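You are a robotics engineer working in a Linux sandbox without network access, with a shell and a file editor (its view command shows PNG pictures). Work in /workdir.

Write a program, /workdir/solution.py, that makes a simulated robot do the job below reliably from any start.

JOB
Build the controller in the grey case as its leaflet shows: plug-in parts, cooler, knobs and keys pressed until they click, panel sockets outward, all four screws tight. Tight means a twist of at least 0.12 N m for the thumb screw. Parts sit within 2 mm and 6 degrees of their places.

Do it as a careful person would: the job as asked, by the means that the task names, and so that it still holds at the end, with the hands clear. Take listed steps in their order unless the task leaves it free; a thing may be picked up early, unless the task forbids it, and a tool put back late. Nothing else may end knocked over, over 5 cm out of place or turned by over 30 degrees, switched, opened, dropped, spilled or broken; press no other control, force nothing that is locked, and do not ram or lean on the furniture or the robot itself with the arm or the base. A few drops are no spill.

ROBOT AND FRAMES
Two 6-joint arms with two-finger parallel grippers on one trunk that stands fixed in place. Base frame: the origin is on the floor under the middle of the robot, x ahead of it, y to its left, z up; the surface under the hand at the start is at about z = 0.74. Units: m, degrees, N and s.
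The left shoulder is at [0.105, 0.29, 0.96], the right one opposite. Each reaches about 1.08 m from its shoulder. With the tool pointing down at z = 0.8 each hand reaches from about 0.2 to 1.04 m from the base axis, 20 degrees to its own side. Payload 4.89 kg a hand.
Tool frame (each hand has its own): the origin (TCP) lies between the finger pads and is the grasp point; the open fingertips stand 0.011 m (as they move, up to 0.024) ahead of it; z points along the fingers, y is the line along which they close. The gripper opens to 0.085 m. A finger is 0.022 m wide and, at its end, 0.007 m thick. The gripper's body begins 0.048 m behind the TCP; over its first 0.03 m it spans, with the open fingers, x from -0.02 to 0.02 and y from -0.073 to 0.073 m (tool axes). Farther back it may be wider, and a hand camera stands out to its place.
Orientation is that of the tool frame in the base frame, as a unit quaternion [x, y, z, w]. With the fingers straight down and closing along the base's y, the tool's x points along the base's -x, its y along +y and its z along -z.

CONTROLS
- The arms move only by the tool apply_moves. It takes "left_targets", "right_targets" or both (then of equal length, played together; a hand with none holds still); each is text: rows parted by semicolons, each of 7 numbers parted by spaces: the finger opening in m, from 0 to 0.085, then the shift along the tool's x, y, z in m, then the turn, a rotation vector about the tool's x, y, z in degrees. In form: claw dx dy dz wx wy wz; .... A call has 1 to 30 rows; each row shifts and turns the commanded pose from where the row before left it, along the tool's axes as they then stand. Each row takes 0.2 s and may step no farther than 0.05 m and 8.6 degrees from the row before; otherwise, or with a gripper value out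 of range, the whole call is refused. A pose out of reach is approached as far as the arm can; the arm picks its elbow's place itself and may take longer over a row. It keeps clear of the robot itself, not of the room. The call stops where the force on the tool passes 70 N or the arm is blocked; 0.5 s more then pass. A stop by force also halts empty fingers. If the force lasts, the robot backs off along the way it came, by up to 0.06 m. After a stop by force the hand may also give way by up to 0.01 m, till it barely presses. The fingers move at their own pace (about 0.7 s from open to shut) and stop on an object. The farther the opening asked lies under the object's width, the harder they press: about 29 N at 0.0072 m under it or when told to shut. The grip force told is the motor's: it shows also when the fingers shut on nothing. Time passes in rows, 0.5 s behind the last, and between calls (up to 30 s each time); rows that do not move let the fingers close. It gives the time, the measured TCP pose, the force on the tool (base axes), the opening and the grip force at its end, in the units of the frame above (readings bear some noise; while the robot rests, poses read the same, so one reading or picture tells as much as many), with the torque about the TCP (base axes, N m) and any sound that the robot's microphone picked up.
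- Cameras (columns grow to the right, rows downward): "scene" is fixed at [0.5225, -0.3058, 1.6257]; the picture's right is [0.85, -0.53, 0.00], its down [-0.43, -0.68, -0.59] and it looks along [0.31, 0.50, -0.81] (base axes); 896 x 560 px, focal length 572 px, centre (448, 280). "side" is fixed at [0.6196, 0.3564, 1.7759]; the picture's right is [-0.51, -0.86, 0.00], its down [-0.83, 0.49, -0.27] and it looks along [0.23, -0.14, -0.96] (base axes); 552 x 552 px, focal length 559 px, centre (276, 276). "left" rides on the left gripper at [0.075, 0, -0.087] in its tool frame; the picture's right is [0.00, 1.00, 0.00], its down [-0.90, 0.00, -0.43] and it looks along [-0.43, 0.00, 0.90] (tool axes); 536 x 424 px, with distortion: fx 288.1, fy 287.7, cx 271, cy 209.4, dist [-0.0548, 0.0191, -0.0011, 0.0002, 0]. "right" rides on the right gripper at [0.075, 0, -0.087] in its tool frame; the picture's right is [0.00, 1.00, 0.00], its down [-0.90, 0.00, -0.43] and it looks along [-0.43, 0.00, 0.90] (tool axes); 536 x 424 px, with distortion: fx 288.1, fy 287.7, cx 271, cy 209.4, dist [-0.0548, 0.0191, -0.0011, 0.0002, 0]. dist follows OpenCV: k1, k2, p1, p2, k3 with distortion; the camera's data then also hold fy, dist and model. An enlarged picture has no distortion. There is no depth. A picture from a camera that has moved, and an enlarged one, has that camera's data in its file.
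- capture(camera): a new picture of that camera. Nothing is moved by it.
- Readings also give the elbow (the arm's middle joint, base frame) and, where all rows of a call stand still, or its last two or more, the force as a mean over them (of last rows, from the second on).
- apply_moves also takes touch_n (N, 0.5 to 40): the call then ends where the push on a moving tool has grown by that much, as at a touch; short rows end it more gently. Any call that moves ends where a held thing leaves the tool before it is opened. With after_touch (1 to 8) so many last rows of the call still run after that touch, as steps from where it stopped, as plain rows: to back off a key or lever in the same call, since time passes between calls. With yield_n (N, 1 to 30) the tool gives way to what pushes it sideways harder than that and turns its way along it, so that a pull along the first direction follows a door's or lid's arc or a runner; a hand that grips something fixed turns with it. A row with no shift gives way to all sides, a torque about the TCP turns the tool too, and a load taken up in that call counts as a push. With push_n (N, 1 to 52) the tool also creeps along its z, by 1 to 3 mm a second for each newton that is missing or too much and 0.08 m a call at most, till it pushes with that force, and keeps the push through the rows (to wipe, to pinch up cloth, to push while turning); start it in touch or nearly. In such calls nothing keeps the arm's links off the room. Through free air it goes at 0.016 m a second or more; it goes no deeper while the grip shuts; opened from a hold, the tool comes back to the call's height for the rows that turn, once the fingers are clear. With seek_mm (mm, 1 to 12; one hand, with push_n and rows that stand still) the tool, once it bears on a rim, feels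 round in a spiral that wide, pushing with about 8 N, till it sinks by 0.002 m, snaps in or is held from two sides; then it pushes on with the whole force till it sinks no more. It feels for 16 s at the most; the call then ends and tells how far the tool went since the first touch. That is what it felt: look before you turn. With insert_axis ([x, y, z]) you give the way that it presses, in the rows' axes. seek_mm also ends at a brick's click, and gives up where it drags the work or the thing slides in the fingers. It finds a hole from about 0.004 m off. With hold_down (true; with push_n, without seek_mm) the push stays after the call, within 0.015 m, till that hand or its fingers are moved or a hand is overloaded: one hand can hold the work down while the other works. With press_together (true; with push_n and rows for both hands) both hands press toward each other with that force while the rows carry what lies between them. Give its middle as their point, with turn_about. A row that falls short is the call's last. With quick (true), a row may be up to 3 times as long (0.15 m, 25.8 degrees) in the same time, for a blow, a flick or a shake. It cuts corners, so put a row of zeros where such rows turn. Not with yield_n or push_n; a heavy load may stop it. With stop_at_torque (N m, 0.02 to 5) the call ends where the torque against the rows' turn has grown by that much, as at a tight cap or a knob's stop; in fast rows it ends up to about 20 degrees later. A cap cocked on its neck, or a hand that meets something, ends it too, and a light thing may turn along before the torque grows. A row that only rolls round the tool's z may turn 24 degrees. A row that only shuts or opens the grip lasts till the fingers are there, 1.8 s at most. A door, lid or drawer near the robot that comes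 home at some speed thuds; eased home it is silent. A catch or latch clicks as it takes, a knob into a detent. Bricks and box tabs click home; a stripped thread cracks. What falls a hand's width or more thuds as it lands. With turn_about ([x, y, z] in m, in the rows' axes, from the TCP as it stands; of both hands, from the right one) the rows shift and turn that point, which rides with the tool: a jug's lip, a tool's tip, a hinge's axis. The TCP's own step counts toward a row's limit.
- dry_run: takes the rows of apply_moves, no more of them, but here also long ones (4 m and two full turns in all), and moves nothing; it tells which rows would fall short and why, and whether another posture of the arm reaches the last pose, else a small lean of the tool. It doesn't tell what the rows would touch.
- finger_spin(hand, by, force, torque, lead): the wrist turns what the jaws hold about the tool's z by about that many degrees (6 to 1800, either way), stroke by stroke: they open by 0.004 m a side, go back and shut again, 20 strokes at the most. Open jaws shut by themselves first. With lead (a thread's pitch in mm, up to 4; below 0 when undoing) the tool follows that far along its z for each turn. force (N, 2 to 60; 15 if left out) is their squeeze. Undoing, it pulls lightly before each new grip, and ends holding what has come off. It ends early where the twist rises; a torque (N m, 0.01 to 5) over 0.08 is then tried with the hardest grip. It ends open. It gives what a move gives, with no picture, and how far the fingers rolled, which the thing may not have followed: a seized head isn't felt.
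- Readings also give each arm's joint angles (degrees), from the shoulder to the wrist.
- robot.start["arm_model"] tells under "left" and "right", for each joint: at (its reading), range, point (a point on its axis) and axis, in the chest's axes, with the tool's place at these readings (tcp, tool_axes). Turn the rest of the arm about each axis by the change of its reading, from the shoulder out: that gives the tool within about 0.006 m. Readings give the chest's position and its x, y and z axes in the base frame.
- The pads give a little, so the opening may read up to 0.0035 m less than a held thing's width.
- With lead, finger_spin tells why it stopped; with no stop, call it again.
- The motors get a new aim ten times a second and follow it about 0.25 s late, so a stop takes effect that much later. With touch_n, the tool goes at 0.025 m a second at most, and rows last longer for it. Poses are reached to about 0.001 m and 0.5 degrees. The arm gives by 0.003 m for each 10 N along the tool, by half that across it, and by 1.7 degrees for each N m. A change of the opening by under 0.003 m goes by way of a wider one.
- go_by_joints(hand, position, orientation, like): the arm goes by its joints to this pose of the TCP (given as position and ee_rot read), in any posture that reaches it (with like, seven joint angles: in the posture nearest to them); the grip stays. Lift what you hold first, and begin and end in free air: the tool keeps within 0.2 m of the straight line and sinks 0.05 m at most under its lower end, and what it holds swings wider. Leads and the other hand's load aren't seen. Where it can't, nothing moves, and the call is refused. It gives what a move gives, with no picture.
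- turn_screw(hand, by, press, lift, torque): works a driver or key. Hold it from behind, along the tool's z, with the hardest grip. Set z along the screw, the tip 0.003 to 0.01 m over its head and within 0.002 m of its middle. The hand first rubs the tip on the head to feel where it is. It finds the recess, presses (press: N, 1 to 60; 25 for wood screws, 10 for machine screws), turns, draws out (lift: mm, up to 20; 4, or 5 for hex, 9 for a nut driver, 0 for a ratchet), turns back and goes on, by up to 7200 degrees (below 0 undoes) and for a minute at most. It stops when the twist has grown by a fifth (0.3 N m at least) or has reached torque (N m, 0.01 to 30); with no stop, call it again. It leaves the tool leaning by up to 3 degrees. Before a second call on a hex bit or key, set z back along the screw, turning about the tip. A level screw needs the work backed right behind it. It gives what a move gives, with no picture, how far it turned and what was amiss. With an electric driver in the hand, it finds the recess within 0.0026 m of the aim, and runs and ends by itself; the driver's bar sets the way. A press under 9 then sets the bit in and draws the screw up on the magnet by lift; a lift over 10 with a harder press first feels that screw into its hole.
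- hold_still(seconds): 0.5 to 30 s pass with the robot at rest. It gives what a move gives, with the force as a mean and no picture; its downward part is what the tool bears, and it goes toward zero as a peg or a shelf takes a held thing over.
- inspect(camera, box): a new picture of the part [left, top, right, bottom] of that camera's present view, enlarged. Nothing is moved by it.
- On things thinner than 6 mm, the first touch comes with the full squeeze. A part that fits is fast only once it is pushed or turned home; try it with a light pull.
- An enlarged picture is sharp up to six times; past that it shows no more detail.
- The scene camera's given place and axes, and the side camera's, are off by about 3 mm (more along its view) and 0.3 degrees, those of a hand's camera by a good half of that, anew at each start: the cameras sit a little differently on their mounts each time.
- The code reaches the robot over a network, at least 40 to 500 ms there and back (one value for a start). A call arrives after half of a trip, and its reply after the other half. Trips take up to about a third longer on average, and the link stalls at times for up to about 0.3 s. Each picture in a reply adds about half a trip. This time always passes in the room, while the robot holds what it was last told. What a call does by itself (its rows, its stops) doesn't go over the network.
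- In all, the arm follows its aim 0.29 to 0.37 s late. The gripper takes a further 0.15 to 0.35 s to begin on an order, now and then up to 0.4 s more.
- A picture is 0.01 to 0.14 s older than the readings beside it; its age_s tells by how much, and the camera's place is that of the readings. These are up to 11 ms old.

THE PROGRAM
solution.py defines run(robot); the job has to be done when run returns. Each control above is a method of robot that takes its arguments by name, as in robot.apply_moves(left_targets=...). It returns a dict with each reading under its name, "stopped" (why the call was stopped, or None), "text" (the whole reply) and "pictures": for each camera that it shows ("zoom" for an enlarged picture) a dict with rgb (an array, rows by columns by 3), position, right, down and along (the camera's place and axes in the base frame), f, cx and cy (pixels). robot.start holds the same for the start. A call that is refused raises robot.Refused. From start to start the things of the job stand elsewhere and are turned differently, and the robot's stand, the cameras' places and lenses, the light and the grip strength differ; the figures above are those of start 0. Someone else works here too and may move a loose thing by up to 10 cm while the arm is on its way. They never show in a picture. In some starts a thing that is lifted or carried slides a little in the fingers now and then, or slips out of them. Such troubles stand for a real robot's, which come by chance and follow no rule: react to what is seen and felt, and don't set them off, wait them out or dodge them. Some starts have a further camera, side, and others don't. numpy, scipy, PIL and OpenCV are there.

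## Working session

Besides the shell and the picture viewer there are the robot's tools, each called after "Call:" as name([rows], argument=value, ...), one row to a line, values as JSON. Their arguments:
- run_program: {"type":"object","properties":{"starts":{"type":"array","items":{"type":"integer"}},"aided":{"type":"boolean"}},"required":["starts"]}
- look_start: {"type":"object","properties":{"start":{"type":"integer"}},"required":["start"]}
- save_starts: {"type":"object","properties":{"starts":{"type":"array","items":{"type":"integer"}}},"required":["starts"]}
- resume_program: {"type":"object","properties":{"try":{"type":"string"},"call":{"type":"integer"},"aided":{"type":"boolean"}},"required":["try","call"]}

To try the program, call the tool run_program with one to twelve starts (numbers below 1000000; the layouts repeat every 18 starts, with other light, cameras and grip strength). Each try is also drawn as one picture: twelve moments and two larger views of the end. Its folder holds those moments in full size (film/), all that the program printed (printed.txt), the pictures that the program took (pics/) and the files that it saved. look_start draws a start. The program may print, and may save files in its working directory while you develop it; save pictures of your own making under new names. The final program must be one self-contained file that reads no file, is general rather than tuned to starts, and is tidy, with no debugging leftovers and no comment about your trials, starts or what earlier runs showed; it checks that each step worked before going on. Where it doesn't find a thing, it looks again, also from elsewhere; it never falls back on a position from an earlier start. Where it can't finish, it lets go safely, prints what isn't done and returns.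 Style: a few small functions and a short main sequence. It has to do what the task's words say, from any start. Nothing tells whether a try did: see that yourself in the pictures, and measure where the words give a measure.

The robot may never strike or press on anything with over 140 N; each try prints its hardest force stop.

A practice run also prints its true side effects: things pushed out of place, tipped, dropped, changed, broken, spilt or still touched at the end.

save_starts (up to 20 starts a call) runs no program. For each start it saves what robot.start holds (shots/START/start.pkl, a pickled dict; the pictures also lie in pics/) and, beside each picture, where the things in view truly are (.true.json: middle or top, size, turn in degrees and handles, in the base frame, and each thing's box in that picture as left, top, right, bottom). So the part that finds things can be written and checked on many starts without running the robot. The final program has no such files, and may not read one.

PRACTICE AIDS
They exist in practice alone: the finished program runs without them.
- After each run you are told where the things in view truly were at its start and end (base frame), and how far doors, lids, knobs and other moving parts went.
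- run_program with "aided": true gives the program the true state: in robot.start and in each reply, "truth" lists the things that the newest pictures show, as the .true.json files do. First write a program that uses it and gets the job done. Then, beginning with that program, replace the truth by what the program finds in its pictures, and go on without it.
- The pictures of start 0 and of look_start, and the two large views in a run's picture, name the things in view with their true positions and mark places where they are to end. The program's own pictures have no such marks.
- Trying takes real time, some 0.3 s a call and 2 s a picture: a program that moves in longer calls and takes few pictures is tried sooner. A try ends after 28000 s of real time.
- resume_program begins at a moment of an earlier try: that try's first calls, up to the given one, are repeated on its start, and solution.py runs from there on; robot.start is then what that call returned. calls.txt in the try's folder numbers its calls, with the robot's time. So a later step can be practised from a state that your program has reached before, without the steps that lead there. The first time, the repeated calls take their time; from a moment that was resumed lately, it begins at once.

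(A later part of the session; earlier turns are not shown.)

Call:
run_program(starts=[100,101,102,103,104,105,106,107,108,109])

```text
start 100: the program ran to its end; ended at 2219 s after 860 calls; force stops 0; side effects: none; picture: runs/035_start100/film.png
truly, at the start (base frame, m): controller case middle [0.884, 0.19, 0.764], turned -78.0 degrees; main board middle [0.687, 0.387, 0.78], turned -110.0 degrees; case fan middle [0.943, 0.391, 0.763], turned -87.0 degrees; input panel middle [0.905, -0.089, 0.764], turned -107.0 degrees; output panel middle [0.946, -0.101, 0.764], turned -107.0 degrees; controller cover middle [0.696, -0.05, 0.764], turned -82.0 degrees; plug-in relay middle [0.884, 0.484, 0.761], turned 3.0 degrees; power brick middle [0.887, 0.436, 0.759], turned -87.0 degrees; radio card middle [0.938, 0.487, 0.761], turned -87.0 degrees; input card middle [0.941, 0.439, 0.761], turned 93.0 degrees; backup battery middle [0.89, 0.388, 0.762], turned -87.0 degrees; processor cooler middle [0.827, 0.47, 0.764], turned -87.0 degrees; key cap middle [0.83, 0.418, 0.759], turned -87.0 degrees; key cap middle [0.832, 0.38, 0.759], turned -87.0 degrees; thumb screw middle [0.883, 0.009, 0.754], turned -107.0 degrees; thumb screw middle [0.873, -0.024, 0.754], turned -107.0 degrees
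truly, at the end (base frame, m): controller case middle [0.683, 0.179, 0.764], turned -89.0 degrees; main board middle [0.684, 0.179, 0.777], turned -89.0 degrees; case fan middle [0.685, 0.088, 0.766], turned -89.0 degrees; input panel middle [0.611, 0.178, 0.767], turned -89.0 degrees; output panel middle [0.756, 0.18, 0.767], turned -89.0 degrees; controller cover middle [0.684, 0.178, 0.798], turned -89.0 degrees; plug-in relay middle [0.679, 0.235, 0.768], turned -89.0 degrees; power brick middle [0.715, 0.236, 0.768], turned -89.0 degrees; radio card middle [0.715, 0.195, 0.768], turned -89.0 degrees; input card middle [0.715, 0.163, 0.768], turned 91.0 degrees; backup battery middle [0.717, 0.126, 0.77], turned -89.0 degrees; processor cooler middle [0.68, 0.127, 0.766], turned -89.0 degrees; key cap middle [0.648, 0.195, 0.8], turned -72.0 degrees; key cap middle [0.648, 0.161, 0.8], turned -88.0 degrees; thumb screw middle [0.742, 0.271, 0.793], turned 105.0 degrees; thumb screw middle [0.625, 0.086, 0.793], turned -111.0 degrees

start 101: the program ran to its end; ended at 1998 s after 745 calls; force stops 0; side effects: none; picture: runs/035_start101/film.png
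truly, at the start (base frame, m): controller case middle [0.879, 0.149, 0.764], turned -90.0 degrees; main board middle [0.668, 0.423, 0.78], turned -82.0 degrees; case fan middle [0.959, 0.383, 0.763], turned -66.0 degrees; input panel middle [0.902, -0.076, 0.764], turned -91.0 degrees; output panel middle [0.945, -0.076, 0.764], turned -91.0 degrees; controller cover middle [0.678, -0.042, 0.764], turned -79.0 degrees; plug-in relay middle [0.871, 0.449, 0.761], turned 24.0 degrees; power brick middle [0.89, 0.405, 0.759], turned -66.0 degrees; radio card middle [0.92, 0.471, 0.761], turned -66.0 degrees; input card middle [0.939, 0.427, 0.761], turned 114.0 degrees; backup battery middle [0.909, 0.361, 0.762], turned -66.0 degrees; processor cooler middle [0.821, 0.416, 0.764], turned -66.0 degrees; key cap middle [0.842, 0.369, 0.759], turned -66.0 degrees; key cap middle [0.858, 0.334, 0.759], turned -66.0 degrees; thumb screw middle [0.854, 0.012, 0.754], turned -91.0 degrees; thumb screw middle [0.853, -0.022, 0.754], turned -91.0 degrees
truly, at the end (base frame, m): controller case middle [0.681, 0.204, 0.764], turned -90.0 degrees; main board middle [0.681, 0.204, 0.777], turned -90.0 degrees; case fan middle [0.682, 0.113, 0.766], turned -90.0 degrees; input panel middle [0.609, 0.203, 0.767], turned -90.0 degrees; output panel middle [0.754, 0.204, 0.767], turned -90.0 degrees; controller cover middle [0.681, 0.204, 0.798], turned -90.0 degrees; plug-in relay middle [0.677, 0.26, 0.769], turned -89.0 degrees; power brick middle [0.713, 0.26, 0.766], turned -90.0 degrees; radio card middle [0.713, 0.22, 0.768], turned -90.0 degrees; input card middle [0.713, 0.188, 0.768], turned 90.0 degrees; backup battery middle [0.714, 0.15, 0.77], turned -90.0 degrees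; processor cooler middle [0.677, 0.152, 0.766], turned -90.0 degrees; key cap middle [0.645, 0.22, 0.8], turned -89.0 degrees; key cap middle [0.646, 0.186, 0.8], turned -88.0 degrees; thumb screw middle [0.741, 0.296, 0.793], turned -104.0 degrees; thumb screw middle [0.622, 0.111, 0.793], turned -115.0 degrees

start 102: the program ran to its end; ended at 1841 s after 704 calls; force stops 0; side effects: none; picture: runs/035_start102/film.png
truly, at the start (base frame, m): controller case middle [0.864, 0.181, 0.764], turned -83.0 degrees; main board middle [0.674, 0.379, 0.78], turned -84.0 degrees; case fan middle [0.92, 0.341, 0.763], turned -106.0 degrees; input panel middle [0.923, -0.101, 0.764], turned -87.0 degrees; output panel middle [0.967, -0.099, 0.764], turned -87.0 degrees; controller cover middle [0.686, -0.071, 0.764], turned -111.0 degrees; plug-in relay middle [0.895, 0.448, 0.761], turned -16.0 degrees; power brick middle [0.881, 0.402, 0.759], turned -106.0 degrees; radio card middle [0.947, 0.433, 0.761], turned -106.0 degrees; input card middle [0.933, 0.387, 0.761], turned 74.0 degrees; backup battery middle [0.868, 0.356, 0.762], turned -106.0 degrees; processor cooler middle [0.837, 0.455, 0.764], turned -106.0 degrees; key cap middle [0.822, 0.405, 0.759], turned -106.0 degrees; key cap middle [0.811, 0.369, 0.759], turned -106.0 degrees; thumb screw middle [0.87, -0.016, 0.754], turned -87.0 degrees; thumb screw middle [0.871, -0.05, 0.754], turned -87.0 degrees
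truly, at the end (base frame, m): controller case middle [0.683, 0.171, 0.764], turned -90.0 degrees; main board middle [0.683, 0.171, 0.777], turned -90.0 degrees; case fan middle [0.683, 0.08, 0.766], turned -90.0 degrees; input panel middle [0.611, 0.17, 0.767], turned -90.0 degrees; output panel middle [0.756, 0.171, 0.767], turned -90.0 degrees; controller cover middle [0.682, 0.171, 0.798], turned -90.0 degrees; plug-in relay middle [0.679, 0.226, 0.769], turned -90.0 degrees; power brick middle [0.715, 0.226, 0.767], turned -90.0 degrees; radio card middle [0.715, 0.187, 0.768], turned -90.0 degrees; input card middle [0.715, 0.155, 0.768], turned 90.0 degrees; backup battery middle [0.715, 0.116, 0.77], turned -90.0 degrees; processor cooler middle [0.678, 0.119, 0.766], turned -89.0 degrees; key cap middle [0.647, 0.188, 0.8], turned -89.0 degrees; key cap middle [0.647, 0.154, 0.8], turned -88.0 degrees; thumb screw middle [0.743, 0.263, 0.793], turned -74.0 degrees; thumb screw middle [0.623, 0.079, 0.793], turned -107.0 degrees

start 103: the program ran to its end; ended at 2027 s after 795 calls; force stops 0; side effects: none; picture: runs/035_start103/film.png
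truly, at the start (base frame, m): controller case middle [0.858, 0.18, 0.764], turned -72.0 degrees; main board middle [0.646, 0.463, 0.78], turned -94.0 degrees; case fan middle [0.965, 0.402, 0.763], turned -75.0 degrees; input panel middle [0.903, -0.085, 0.764], turned -94.0 degrees; output panel middle [0.947, -0.089, 0.764], turned -94.0 degrees; controller cover middle [0.704, -0.104, 0.764], turned -78.0 degrees; plug-in relay middle [0.888, 0.481, 0.761], turned 15.0 degrees; power brick middle [0.901, 0.435, 0.759], turned -75.0 degrees; radio card middle [0.941, 0.495, 0.761], turned -75.0 degrees; input card middle [0.953, 0.449, 0.761], turned 105.0 degrees; backup battery middle [0.913, 0.388, 0.762], turned -75.0 degrees; processor cooler middle [0.835, 0.457, 0.764], turned -75.0 degrees; key cap middle [0.848, 0.406, 0.759], turned -75.0 degrees; key cap middle [0.858, 0.37, 0.759], turned -75.0 degrees; thumb screw middle [0.861, 0.005, 0.754], turned -94.0 degrees; thumb screw middle [0.858, -0.029, 0.754], turned -94.0 degrees
truly, at the end (base frame, m): controller case middle [0.685, 0.199, 0.764], turned -89.0 degrees; main board middle [0.685, 0.2, 0.777], turned -89.0 degrees; case fan middle [0.686, 0.109, 0.766], turned -90.0 degrees; input panel middle [0.613, 0.198, 0.767], turned -89.0 degrees; output panel middle [0.758, 0.2, 0.767], turned -89.0 degrees; controller cover middle [0.684, 0.199, 0.798], turned -90.0 degrees; plug-in relay middle [0.68, 0.256, 0.769], turned -89.0 degrees; power brick middle [0.716, 0.256, 0.767], turned -89.0 degrees; radio card middle [0.715, 0.216, 0.769], turned -90.0 degrees; input card middle [0.716, 0.184, 0.768], turned 91.0 degrees; backup battery middle [0.717, 0.146, 0.77], turned -89.0 degrees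; processor cooler middle [0.68, 0.148, 0.766], turned -89.0 degrees; key cap middle [0.648, 0.216, 0.8], turned -88.0 degrees; key cap middle [0.649, 0.182, 0.8], turned -87.0 degrees; thumb screw middle [0.744, 0.292, 0.793], turned -124.0 degrees; thumb screw middle [0.626, 0.107, 0.793], turned -116.0 degrees

start 104: the program ran to its end; ended at 1936 s after 797 calls; force stops 0; side effects: none; picture: runs/035_start104/film.png
truly, at the start (base frame, m): controller case middle [0.803, 0.185, 0.764], turned -75.0 degrees; main board middle [0.689, 0.418, 0.78], turned -91.0 degrees; case fan middle [0.921, 0.389, 0.763], turned -90.0 degrees; input panel middle [0.938, -0.07, 0.764], turned -78.0 degrees; output panel middle [0.98, -0.061, 0.764], turned -78.0 degrees; controller cover middle [0.686, -0.07, 0.764], turned -108.0 degrees; plug-in relay middle [0.867, 0.485, 0.761], turned 0.0 degrees; power brick middle [0.867, 0.437, 0.759], turned -90.0 degrees; radio card middle [0.921, 0.485, 0.761], turned -90.0 degrees; input card middle [0.921, 0.437, 0.761], turned 90.0 degrees; backup battery middle [0.867, 0.389, 0.762], turned -90.0 degrees; processor cooler middle [0.809, 0.475, 0.764], turned -90.0 degrees; key cap middle [0.809, 0.423, 0.759], turned -90.0 degrees; key cap middle [0.809, 0.385, 0.759], turned -90.0 degrees; thumb screw middle [0.871, 0.005, 0.754], turned -78.0 degrees; thumb screw middle [0.878, -0.029, 0.754], turned -78.0 degrees
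truly, at the end (base frame, m): controller case middle [0.68, 0.195, 0.764], turned -89.0 degrees; main board middle [0.681, 0.195, 0.777], turned -89.0 degrees; case fan middle [0.682, 0.104, 0.766], turned -89.0 degrees; input panel middle [0.608, 0.193, 0.767], turned -89.0 degrees; output panel middle [0.753, 0.195, 0.767], turned -89.0 degrees; controller cover middle [0.681, 0.194, 0.798], turned -89.0 degrees; plug-in relay middle [0.676, 0.251, 0.768], turned -89.0 degrees; power brick middle [0.712, 0.252, 0.766], turned -89.0 degrees; radio card middle [0.712, 0.211, 0.768], turned -89.0 degrees; input card middle [0.712, 0.179, 0.768], turned 91.0 degrees; backup battery middle [0.713, 0.142, 0.769], turned -89.0 degrees; processor cooler middle [0.676, 0.143, 0.766], turned -89.0 degrees; key cap middle [0.644, 0.211, 0.8], turned -90.0 degrees; key cap middle [0.645, 0.177, 0.8], turned -90.0 degrees; thumb screw middle [0.739, 0.287, 0.793], turned -96.0 degrees; thumb screw middle [0.622, 0.102, 0.793], turned -97.0 degrees

start 105: the program ran to its end; ended at 2744 s after 1140 calls; force stops 0; side effects: none; picture: runs/035_start105/film.png
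truly, at the start (base frame, m): controller case middle [0.817, 0.199, 0.764], turned -96.0 degrees; main board middle [0.644, 0.376, 0.78], turned -88.0 degrees; case fan middle [0.969, 0.428, 0.763], turned -66.0 degrees; input panel middle [0.917, -0.081, 0.764], turned -75.0 degrees; output panel middle [0.959, -0.069, 0.764], turned -75.0 degrees; controller cover middle [0.699, -0.046, 0.764], turned -97.0 degrees; plug-in relay middle [0.88, 0.493, 0.761], turned 24.0 degrees; power brick middle [0.9, 0.449, 0.759], turned -66.0 degrees; radio card middle [0.93, 0.515, 0.761], turned -66.0 degrees; input card middle [0.949, 0.471, 0.761], turned 114.0 degrees; backup battery middle [0.92, 0.405, 0.762], turned -66.0 degrees; processor cooler middle [0.832, 0.46, 0.764], turned -66.0 degrees; key cap middle [0.853, 0.412, 0.759], turned -66.0 degrees; key cap middle [0.869, 0.378, 0.759], turned -66.0 degrees; thumb screw middle [0.847, -0.009, 0.754], turned -75.0 degrees; thumb screw middle [0.856, -0.042, 0.754], turned -75.0 degrees
truly, at the end (base frame, m): controller case middle [0.684, 0.178, 0.764], turned -90.0 degrees; main board middle [0.684, 0.178, 0.777], turned -90.0 degrees; case fan middle [0.684, 0.087, 0.766], turned -90.0 degrees; input panel middle [0.612, 0.177, 0.767], turned -90.0 degrees; output panel middle [0.757, 0.177, 0.767], turned -90.0 degrees; controller cover middle [0.684, 0.178, 0.798], turned -90.0 degrees; plug-in relay middle [0.68, 0.233, 0.769], turned 90.0 degrees; power brick middle [0.716, 0.233, 0.766], turned -90.0 degrees; radio card middle [0.716, 0.194, 0.769], turned -90.0 degrees; input card middle [0.716, 0.162, 0.768], turned 90.0 degrees; backup battery middle [0.717, 0.123, 0.769], turned -90.0 degrees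; processor cooler middle [0.68, 0.126, 0.766], turned -91.0 degrees; key cap middle [0.648, 0.195, 0.8], turned -119.0 degrees; key cap middle [0.649, 0.161, 0.8], turned -89.0 degrees; thumb screw middle [0.744, 0.27, 0.793], turned -114.0 degrees; thumb screw middle [0.624, 0.086, 0.793], turned -106.0 degrees

start 106: the program ran to its end; ended at 1750 s after 730 calls; force stops 0; side effects: none; picture: runs/035_start106/film.png
truly, at the start (base frame, m): controller case middle [0.886, 0.206, 0.764], turned -76.0 degrees; main board middle [0.677, 0.465, 0.78], turned -77.0 degrees; case fan middle [0.92, 0.403, 0.763], turned -86.0 degrees; input panel middle [0.903, -0.099, 0.764], turned -90.0 degrees; output panel middle [0.947, -0.099, 0.764], turned -90.0 degrees; controller cover middle [0.68, -0.08, 0.764], turned -107.0 degrees; plug-in relay middle [0.861, 0.495, 0.761], turned 4.0 degrees; power brick middle [0.864, 0.447, 0.759], turned -86.0 degrees; radio card middle [0.914, 0.499, 0.761], turned -86.0 degrees; input card middle [0.917, 0.451, 0.761], turned 94.0 degrees; backup battery middle [0.867, 0.399, 0.762], turned -86.0 degrees; processor cooler middle [0.803, 0.482, 0.764], turned -86.0 degrees; key cap middle [0.806, 0.43, 0.759], turned -86.0 degrees; key cap middle [0.809, 0.392, 0.759], turned -86.0 degrees; thumb screw middle [0.854, -0.012, 0.754], turned -90.0 degrees; thumb screw middle [0.854, -0.046, 0.754], turned -90.0 degrees
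truly, at the end (base frame, m): controller case middle [0.681, 0.206, 0.764], turned -89.0 degrees; main board middle [0.681, 0.206, 0.777], turned -89.0 degrees; case fan middle [0.682, 0.115, 0.766], turned -90.0 degrees; input panel middle [0.609, 0.204, 0.767], turned -89.0 degrees; output panel middle [0.753, 0.206, 0.767], turned -89.0 degrees; controller cover middle [0.681, 0.206, 0.798], turned -90.0 degrees; plug-in relay middle [0.676, 0.262, 0.77], turned -89.0 degrees; power brick middle [0.712, 0.262, 0.766], turned -90.0 degrees; radio card middle [0.711, 0.222, 0.768], turned -89.0 degrees; input card middle [0.712, 0.19, 0.768], turned 91.0 degrees; backup battery middle [0.713, 0.153, 0.77], turned -89.0 degrees; processor cooler middle [0.676, 0.154, 0.766], turned -89.0 degrees; key cap middle [0.644, 0.223, 0.8], turned -89.0 degrees; key cap middle [0.645, 0.189, 0.8], turned -89.0 degrees; thumb screw middle [0.74, 0.298, 0.793], turned -116.0 degrees; thumb screw middle [0.622, 0.113, 0.793], turned -107.0 degrees

start 107: the program ran to its end; ended at 2240 s after 879 calls; force stops 0; side effects: none; picture: runs/035_start107/film.png
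truly, at the start (base frame, m): controller case middle [0.851, 0.182, 0.764], turned -112.0 degrees; main board middle [0.711, 0.428, 0.78], turned -78.0 degrees; case fan middle [0.97, 0.371, 0.763], turned -95.0 degrees; input panel middle [0.909, -0.095, 0.764], turned -89.0 degrees; output panel middle [0.953, -0.094, 0.764], turned -89.0 degrees; controller cover middle [0.7, -0.086, 0.764], turned -91.0 degrees; plug-in relay middle [0.924, 0.471, 0.761], turned -5.0 degrees; power brick middle [0.92, 0.423, 0.759], turned -95.0 degrees; radio card middle [0.978, 0.467, 0.761], turned -95.0 degrees; input card middle [0.974, 0.419, 0.761], turned 85.0 degrees; backup battery middle [0.916, 0.375, 0.762], turned -95.0 degrees; processor cooler middle [0.866, 0.466, 0.764], turned -95.0 degrees; key cap middle [0.861, 0.414, 0.759], turned -95.0 degrees; key cap middle [0.858, 0.376, 0.759], turned -95.0 degrees; thumb screw middle [0.859, -0.008, 0.754], turned -89.0 degrees; thumb screw middle [0.859, -0.042, 0.754], turned -89.0 degrees
truly, at the end (base frame, m): controller case middle [0.684, 0.179, 0.764], turned -89.0 degrees; main board middle [0.685, 0.179, 0.777], turned -89.0 degrees; case fan middle [0.686, 0.088, 0.766], turned -89.0 degrees; input panel middle [0.612, 0.178, 0.767], turned -89.0 degrees; output panel middle [0.756, 0.18, 0.767], turned -89.0 degrees; controller cover middle [0.685, 0.179, 0.798], turned -89.0 degrees; plug-in relay middle [0.68, 0.235, 0.768], turned -89.0 degrees; power brick middle [0.716, 0.236, 0.766], turned -89.0 degrees; radio card middle [0.716, 0.196, 0.768], turned -89.0 degrees; input card middle [0.716, 0.164, 0.769], turned 91.0 degrees; backup battery middle [0.717, 0.126, 0.769], turned -89.0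 degrees; processor cooler middle [0.68, 0.127, 0.766], turned -89.0 degrees; key cap middle [0.648, 0.196, 0.8], turned -88.0 degrees; key cap middle [0.649, 0.162, 0.8], turned -88.0 degrees; thumb screw middle [0.743, 0.272, 0.793], turned -105.0 degrees; thumb screw middle [0.626, 0.086, 0.793], turned -95.0 degrees

start 108: the program ran to its end; ended at 1776 s after 723 calls; force stops 0; side effects: none; picture: runs/035_start108/film.png
truly, at the start (base frame, m): controller case middle [0.807, 0.179, 0.764], turned -112.0 degrees; main board middle [0.671, 0.461, 0.78], turned -91.0 degrees; case fan middle [0.971, 0.426, 0.763], turned -70.0 degrees; input panel middle [0.905, -0.078, 0.764], turned -87.0 degrees; output panel middle [0.948, -0.076, 0.764], turned -87.0 degrees; controller cover middle [0.704, -0.098, 0.764], turned -79.0 degrees; plug-in relay middle [0.887, 0.498, 0.761], turned 20.0 degrees; power brick middle [0.903, 0.453, 0.759], turned -70.0 degrees; radio card middle [0.937, 0.516, 0.761], turned -70.0 degrees; input card middle [0.954, 0.471, 0.761], turned 110.0 degrees; backup battery middle [0.92, 0.408, 0.762], turned -70.0 degrees; processor cooler middle [0.836, 0.468, 0.764], turned -70.0 degrees; key cap middle [0.854, 0.419, 0.759], turned -70.0 degrees; key cap middle [0.867, 0.384, 0.759], turned -70.0 degrees; thumb screw middle [0.851, 0.006, 0.754], turned -87.0 degrees; thumb screw middle [0.853, -0.028, 0.754], turned -87.0 degrees
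truly, at the end (base frame, m): controller case middle [0.683, 0.195, 0.764], turned -90.0 degrees; main board middle [0.683, 0.194, 0.777], turned -89.0 degrees; case fan middle [0.684, 0.104, 0.766], turned -89.0 degrees; input panel middle [0.611, 0.194, 0.767], turned -89.0 degrees; output panel middle [0.756, 0.195, 0.767], turned -90.0 degrees; controller cover middle [0.683, 0.194, 0.798], turned -89.0 degrees; plug-in relay middle [0.679, 0.25, 0.768], turned -89.0 degrees; power brick middle [0.715, 0.251, 0.766], turned -90.0 degrees; radio card middle [0.715, 0.211, 0.768], turned -89.0 degrees; input card middle [0.715, 0.179, 0.769], turned 91.0 degrees; backup battery middle [0.716, 0.141, 0.769], turned -90.0 degrees; processor cooler middle [0.679, 0.142, 0.766], turned -90.0 degrees; key cap middle [0.647, 0.211, 0.8], turned -89.0 degrees; key cap middle [0.648, 0.177, 0.8], turned -88.0 degrees; thumb screw middle [0.742, 0.287, 0.793], turned 121.0 degrees; thumb screw middle [0.624, 0.102, 0.793], turned -112.0 degrees

start 109: the program ran to its end; ended at 2056 s after 760 calls; force stops 0; side effects: none; picture: runs/035_start109/film.png
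truly, at the start (base frame, m): controller case middle [0.808, 0.203, 0.764], turned -74.0 degrees; main board middle [0.701, 0.454, 0.78], turned -101.0 degrees; case fan middle [0.973, 0.428, 0.763], turned -70.0 degrees; input panel middle [0.889, -0.043, 0.764], turned -91.0 degrees; output panel middle [0.933, -0.043, 0.764], turned -91.0 degrees; controller cover middle [0.687, -0.07, 0.764], turned -79.0 degrees; plug-in relay middle [0.889, 0.5, 0.761], turned 20.0 degrees; power brick middle [0.906, 0.455, 0.759], turned -70.0 degrees; radio card middle [0.94, 0.518, 0.761], turned -70.0 degrees; input card middle [0.956, 0.473, 0.761], turned 110.0 degrees; backup battery middle [0.922, 0.41, 0.762], turned -70.0 degrees; processor cooler middle [0.838, 0.47, 0.764], turned -70.0 degrees; key cap middle [0.856, 0.422, 0.759], turned -70.0 degrees; key cap middle [0.869, 0.386, 0.759], turned -70.0 degrees; thumb screw middle [0.841, 0.045, 0.754], turned -91.0 degrees; thumb screw middle [0.841, 0.011, 0.754], turned -91.0 degrees
truly, at the end (base frame, m): controller case middle [0.685, 0.199, 0.764], turned -89.0 degrees; main board middle [0.686, 0.198, 0.777], turned -89.0 degrees; case fan middle [0.688, 0.108, 0.766], turned -89.0 degrees; input panel middle [0.613, 0.198, 0.767], turned -89.0 degrees; output panel middle [0.758, 0.2, 0.767], turned -89.0 degrees; controller cover middle [0.685, 0.198, 0.798], turned -89.0 degrees; plug-in relay middle [0.681, 0.254, 0.768], turned -89.0 degrees; power brick middle [0.717, 0.255, 0.766], turned -89.0 degrees; radio card middle [0.717, 0.215, 0.768], turned -89.0 degrees; input card middle [0.717, 0.183, 0.768], turned 91.0 degrees; backup battery middle [0.719, 0.145, 0.769], turned -89.0 degrees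; processor cooler middle [0.682, 0.146, 0.766], turned -89.0 degrees; key cap middle [0.649, 0.214, 0.8], turned -88.0 degrees; key cap middle [0.65, 0.181, 0.8], turned -87.0 degrees; thumb screw middle [0.744, 0.292, 0.793], turned -117.0 degrees; thumb screw middle [0.627, 0.105, 0.793], turned -113.0 degrees
```

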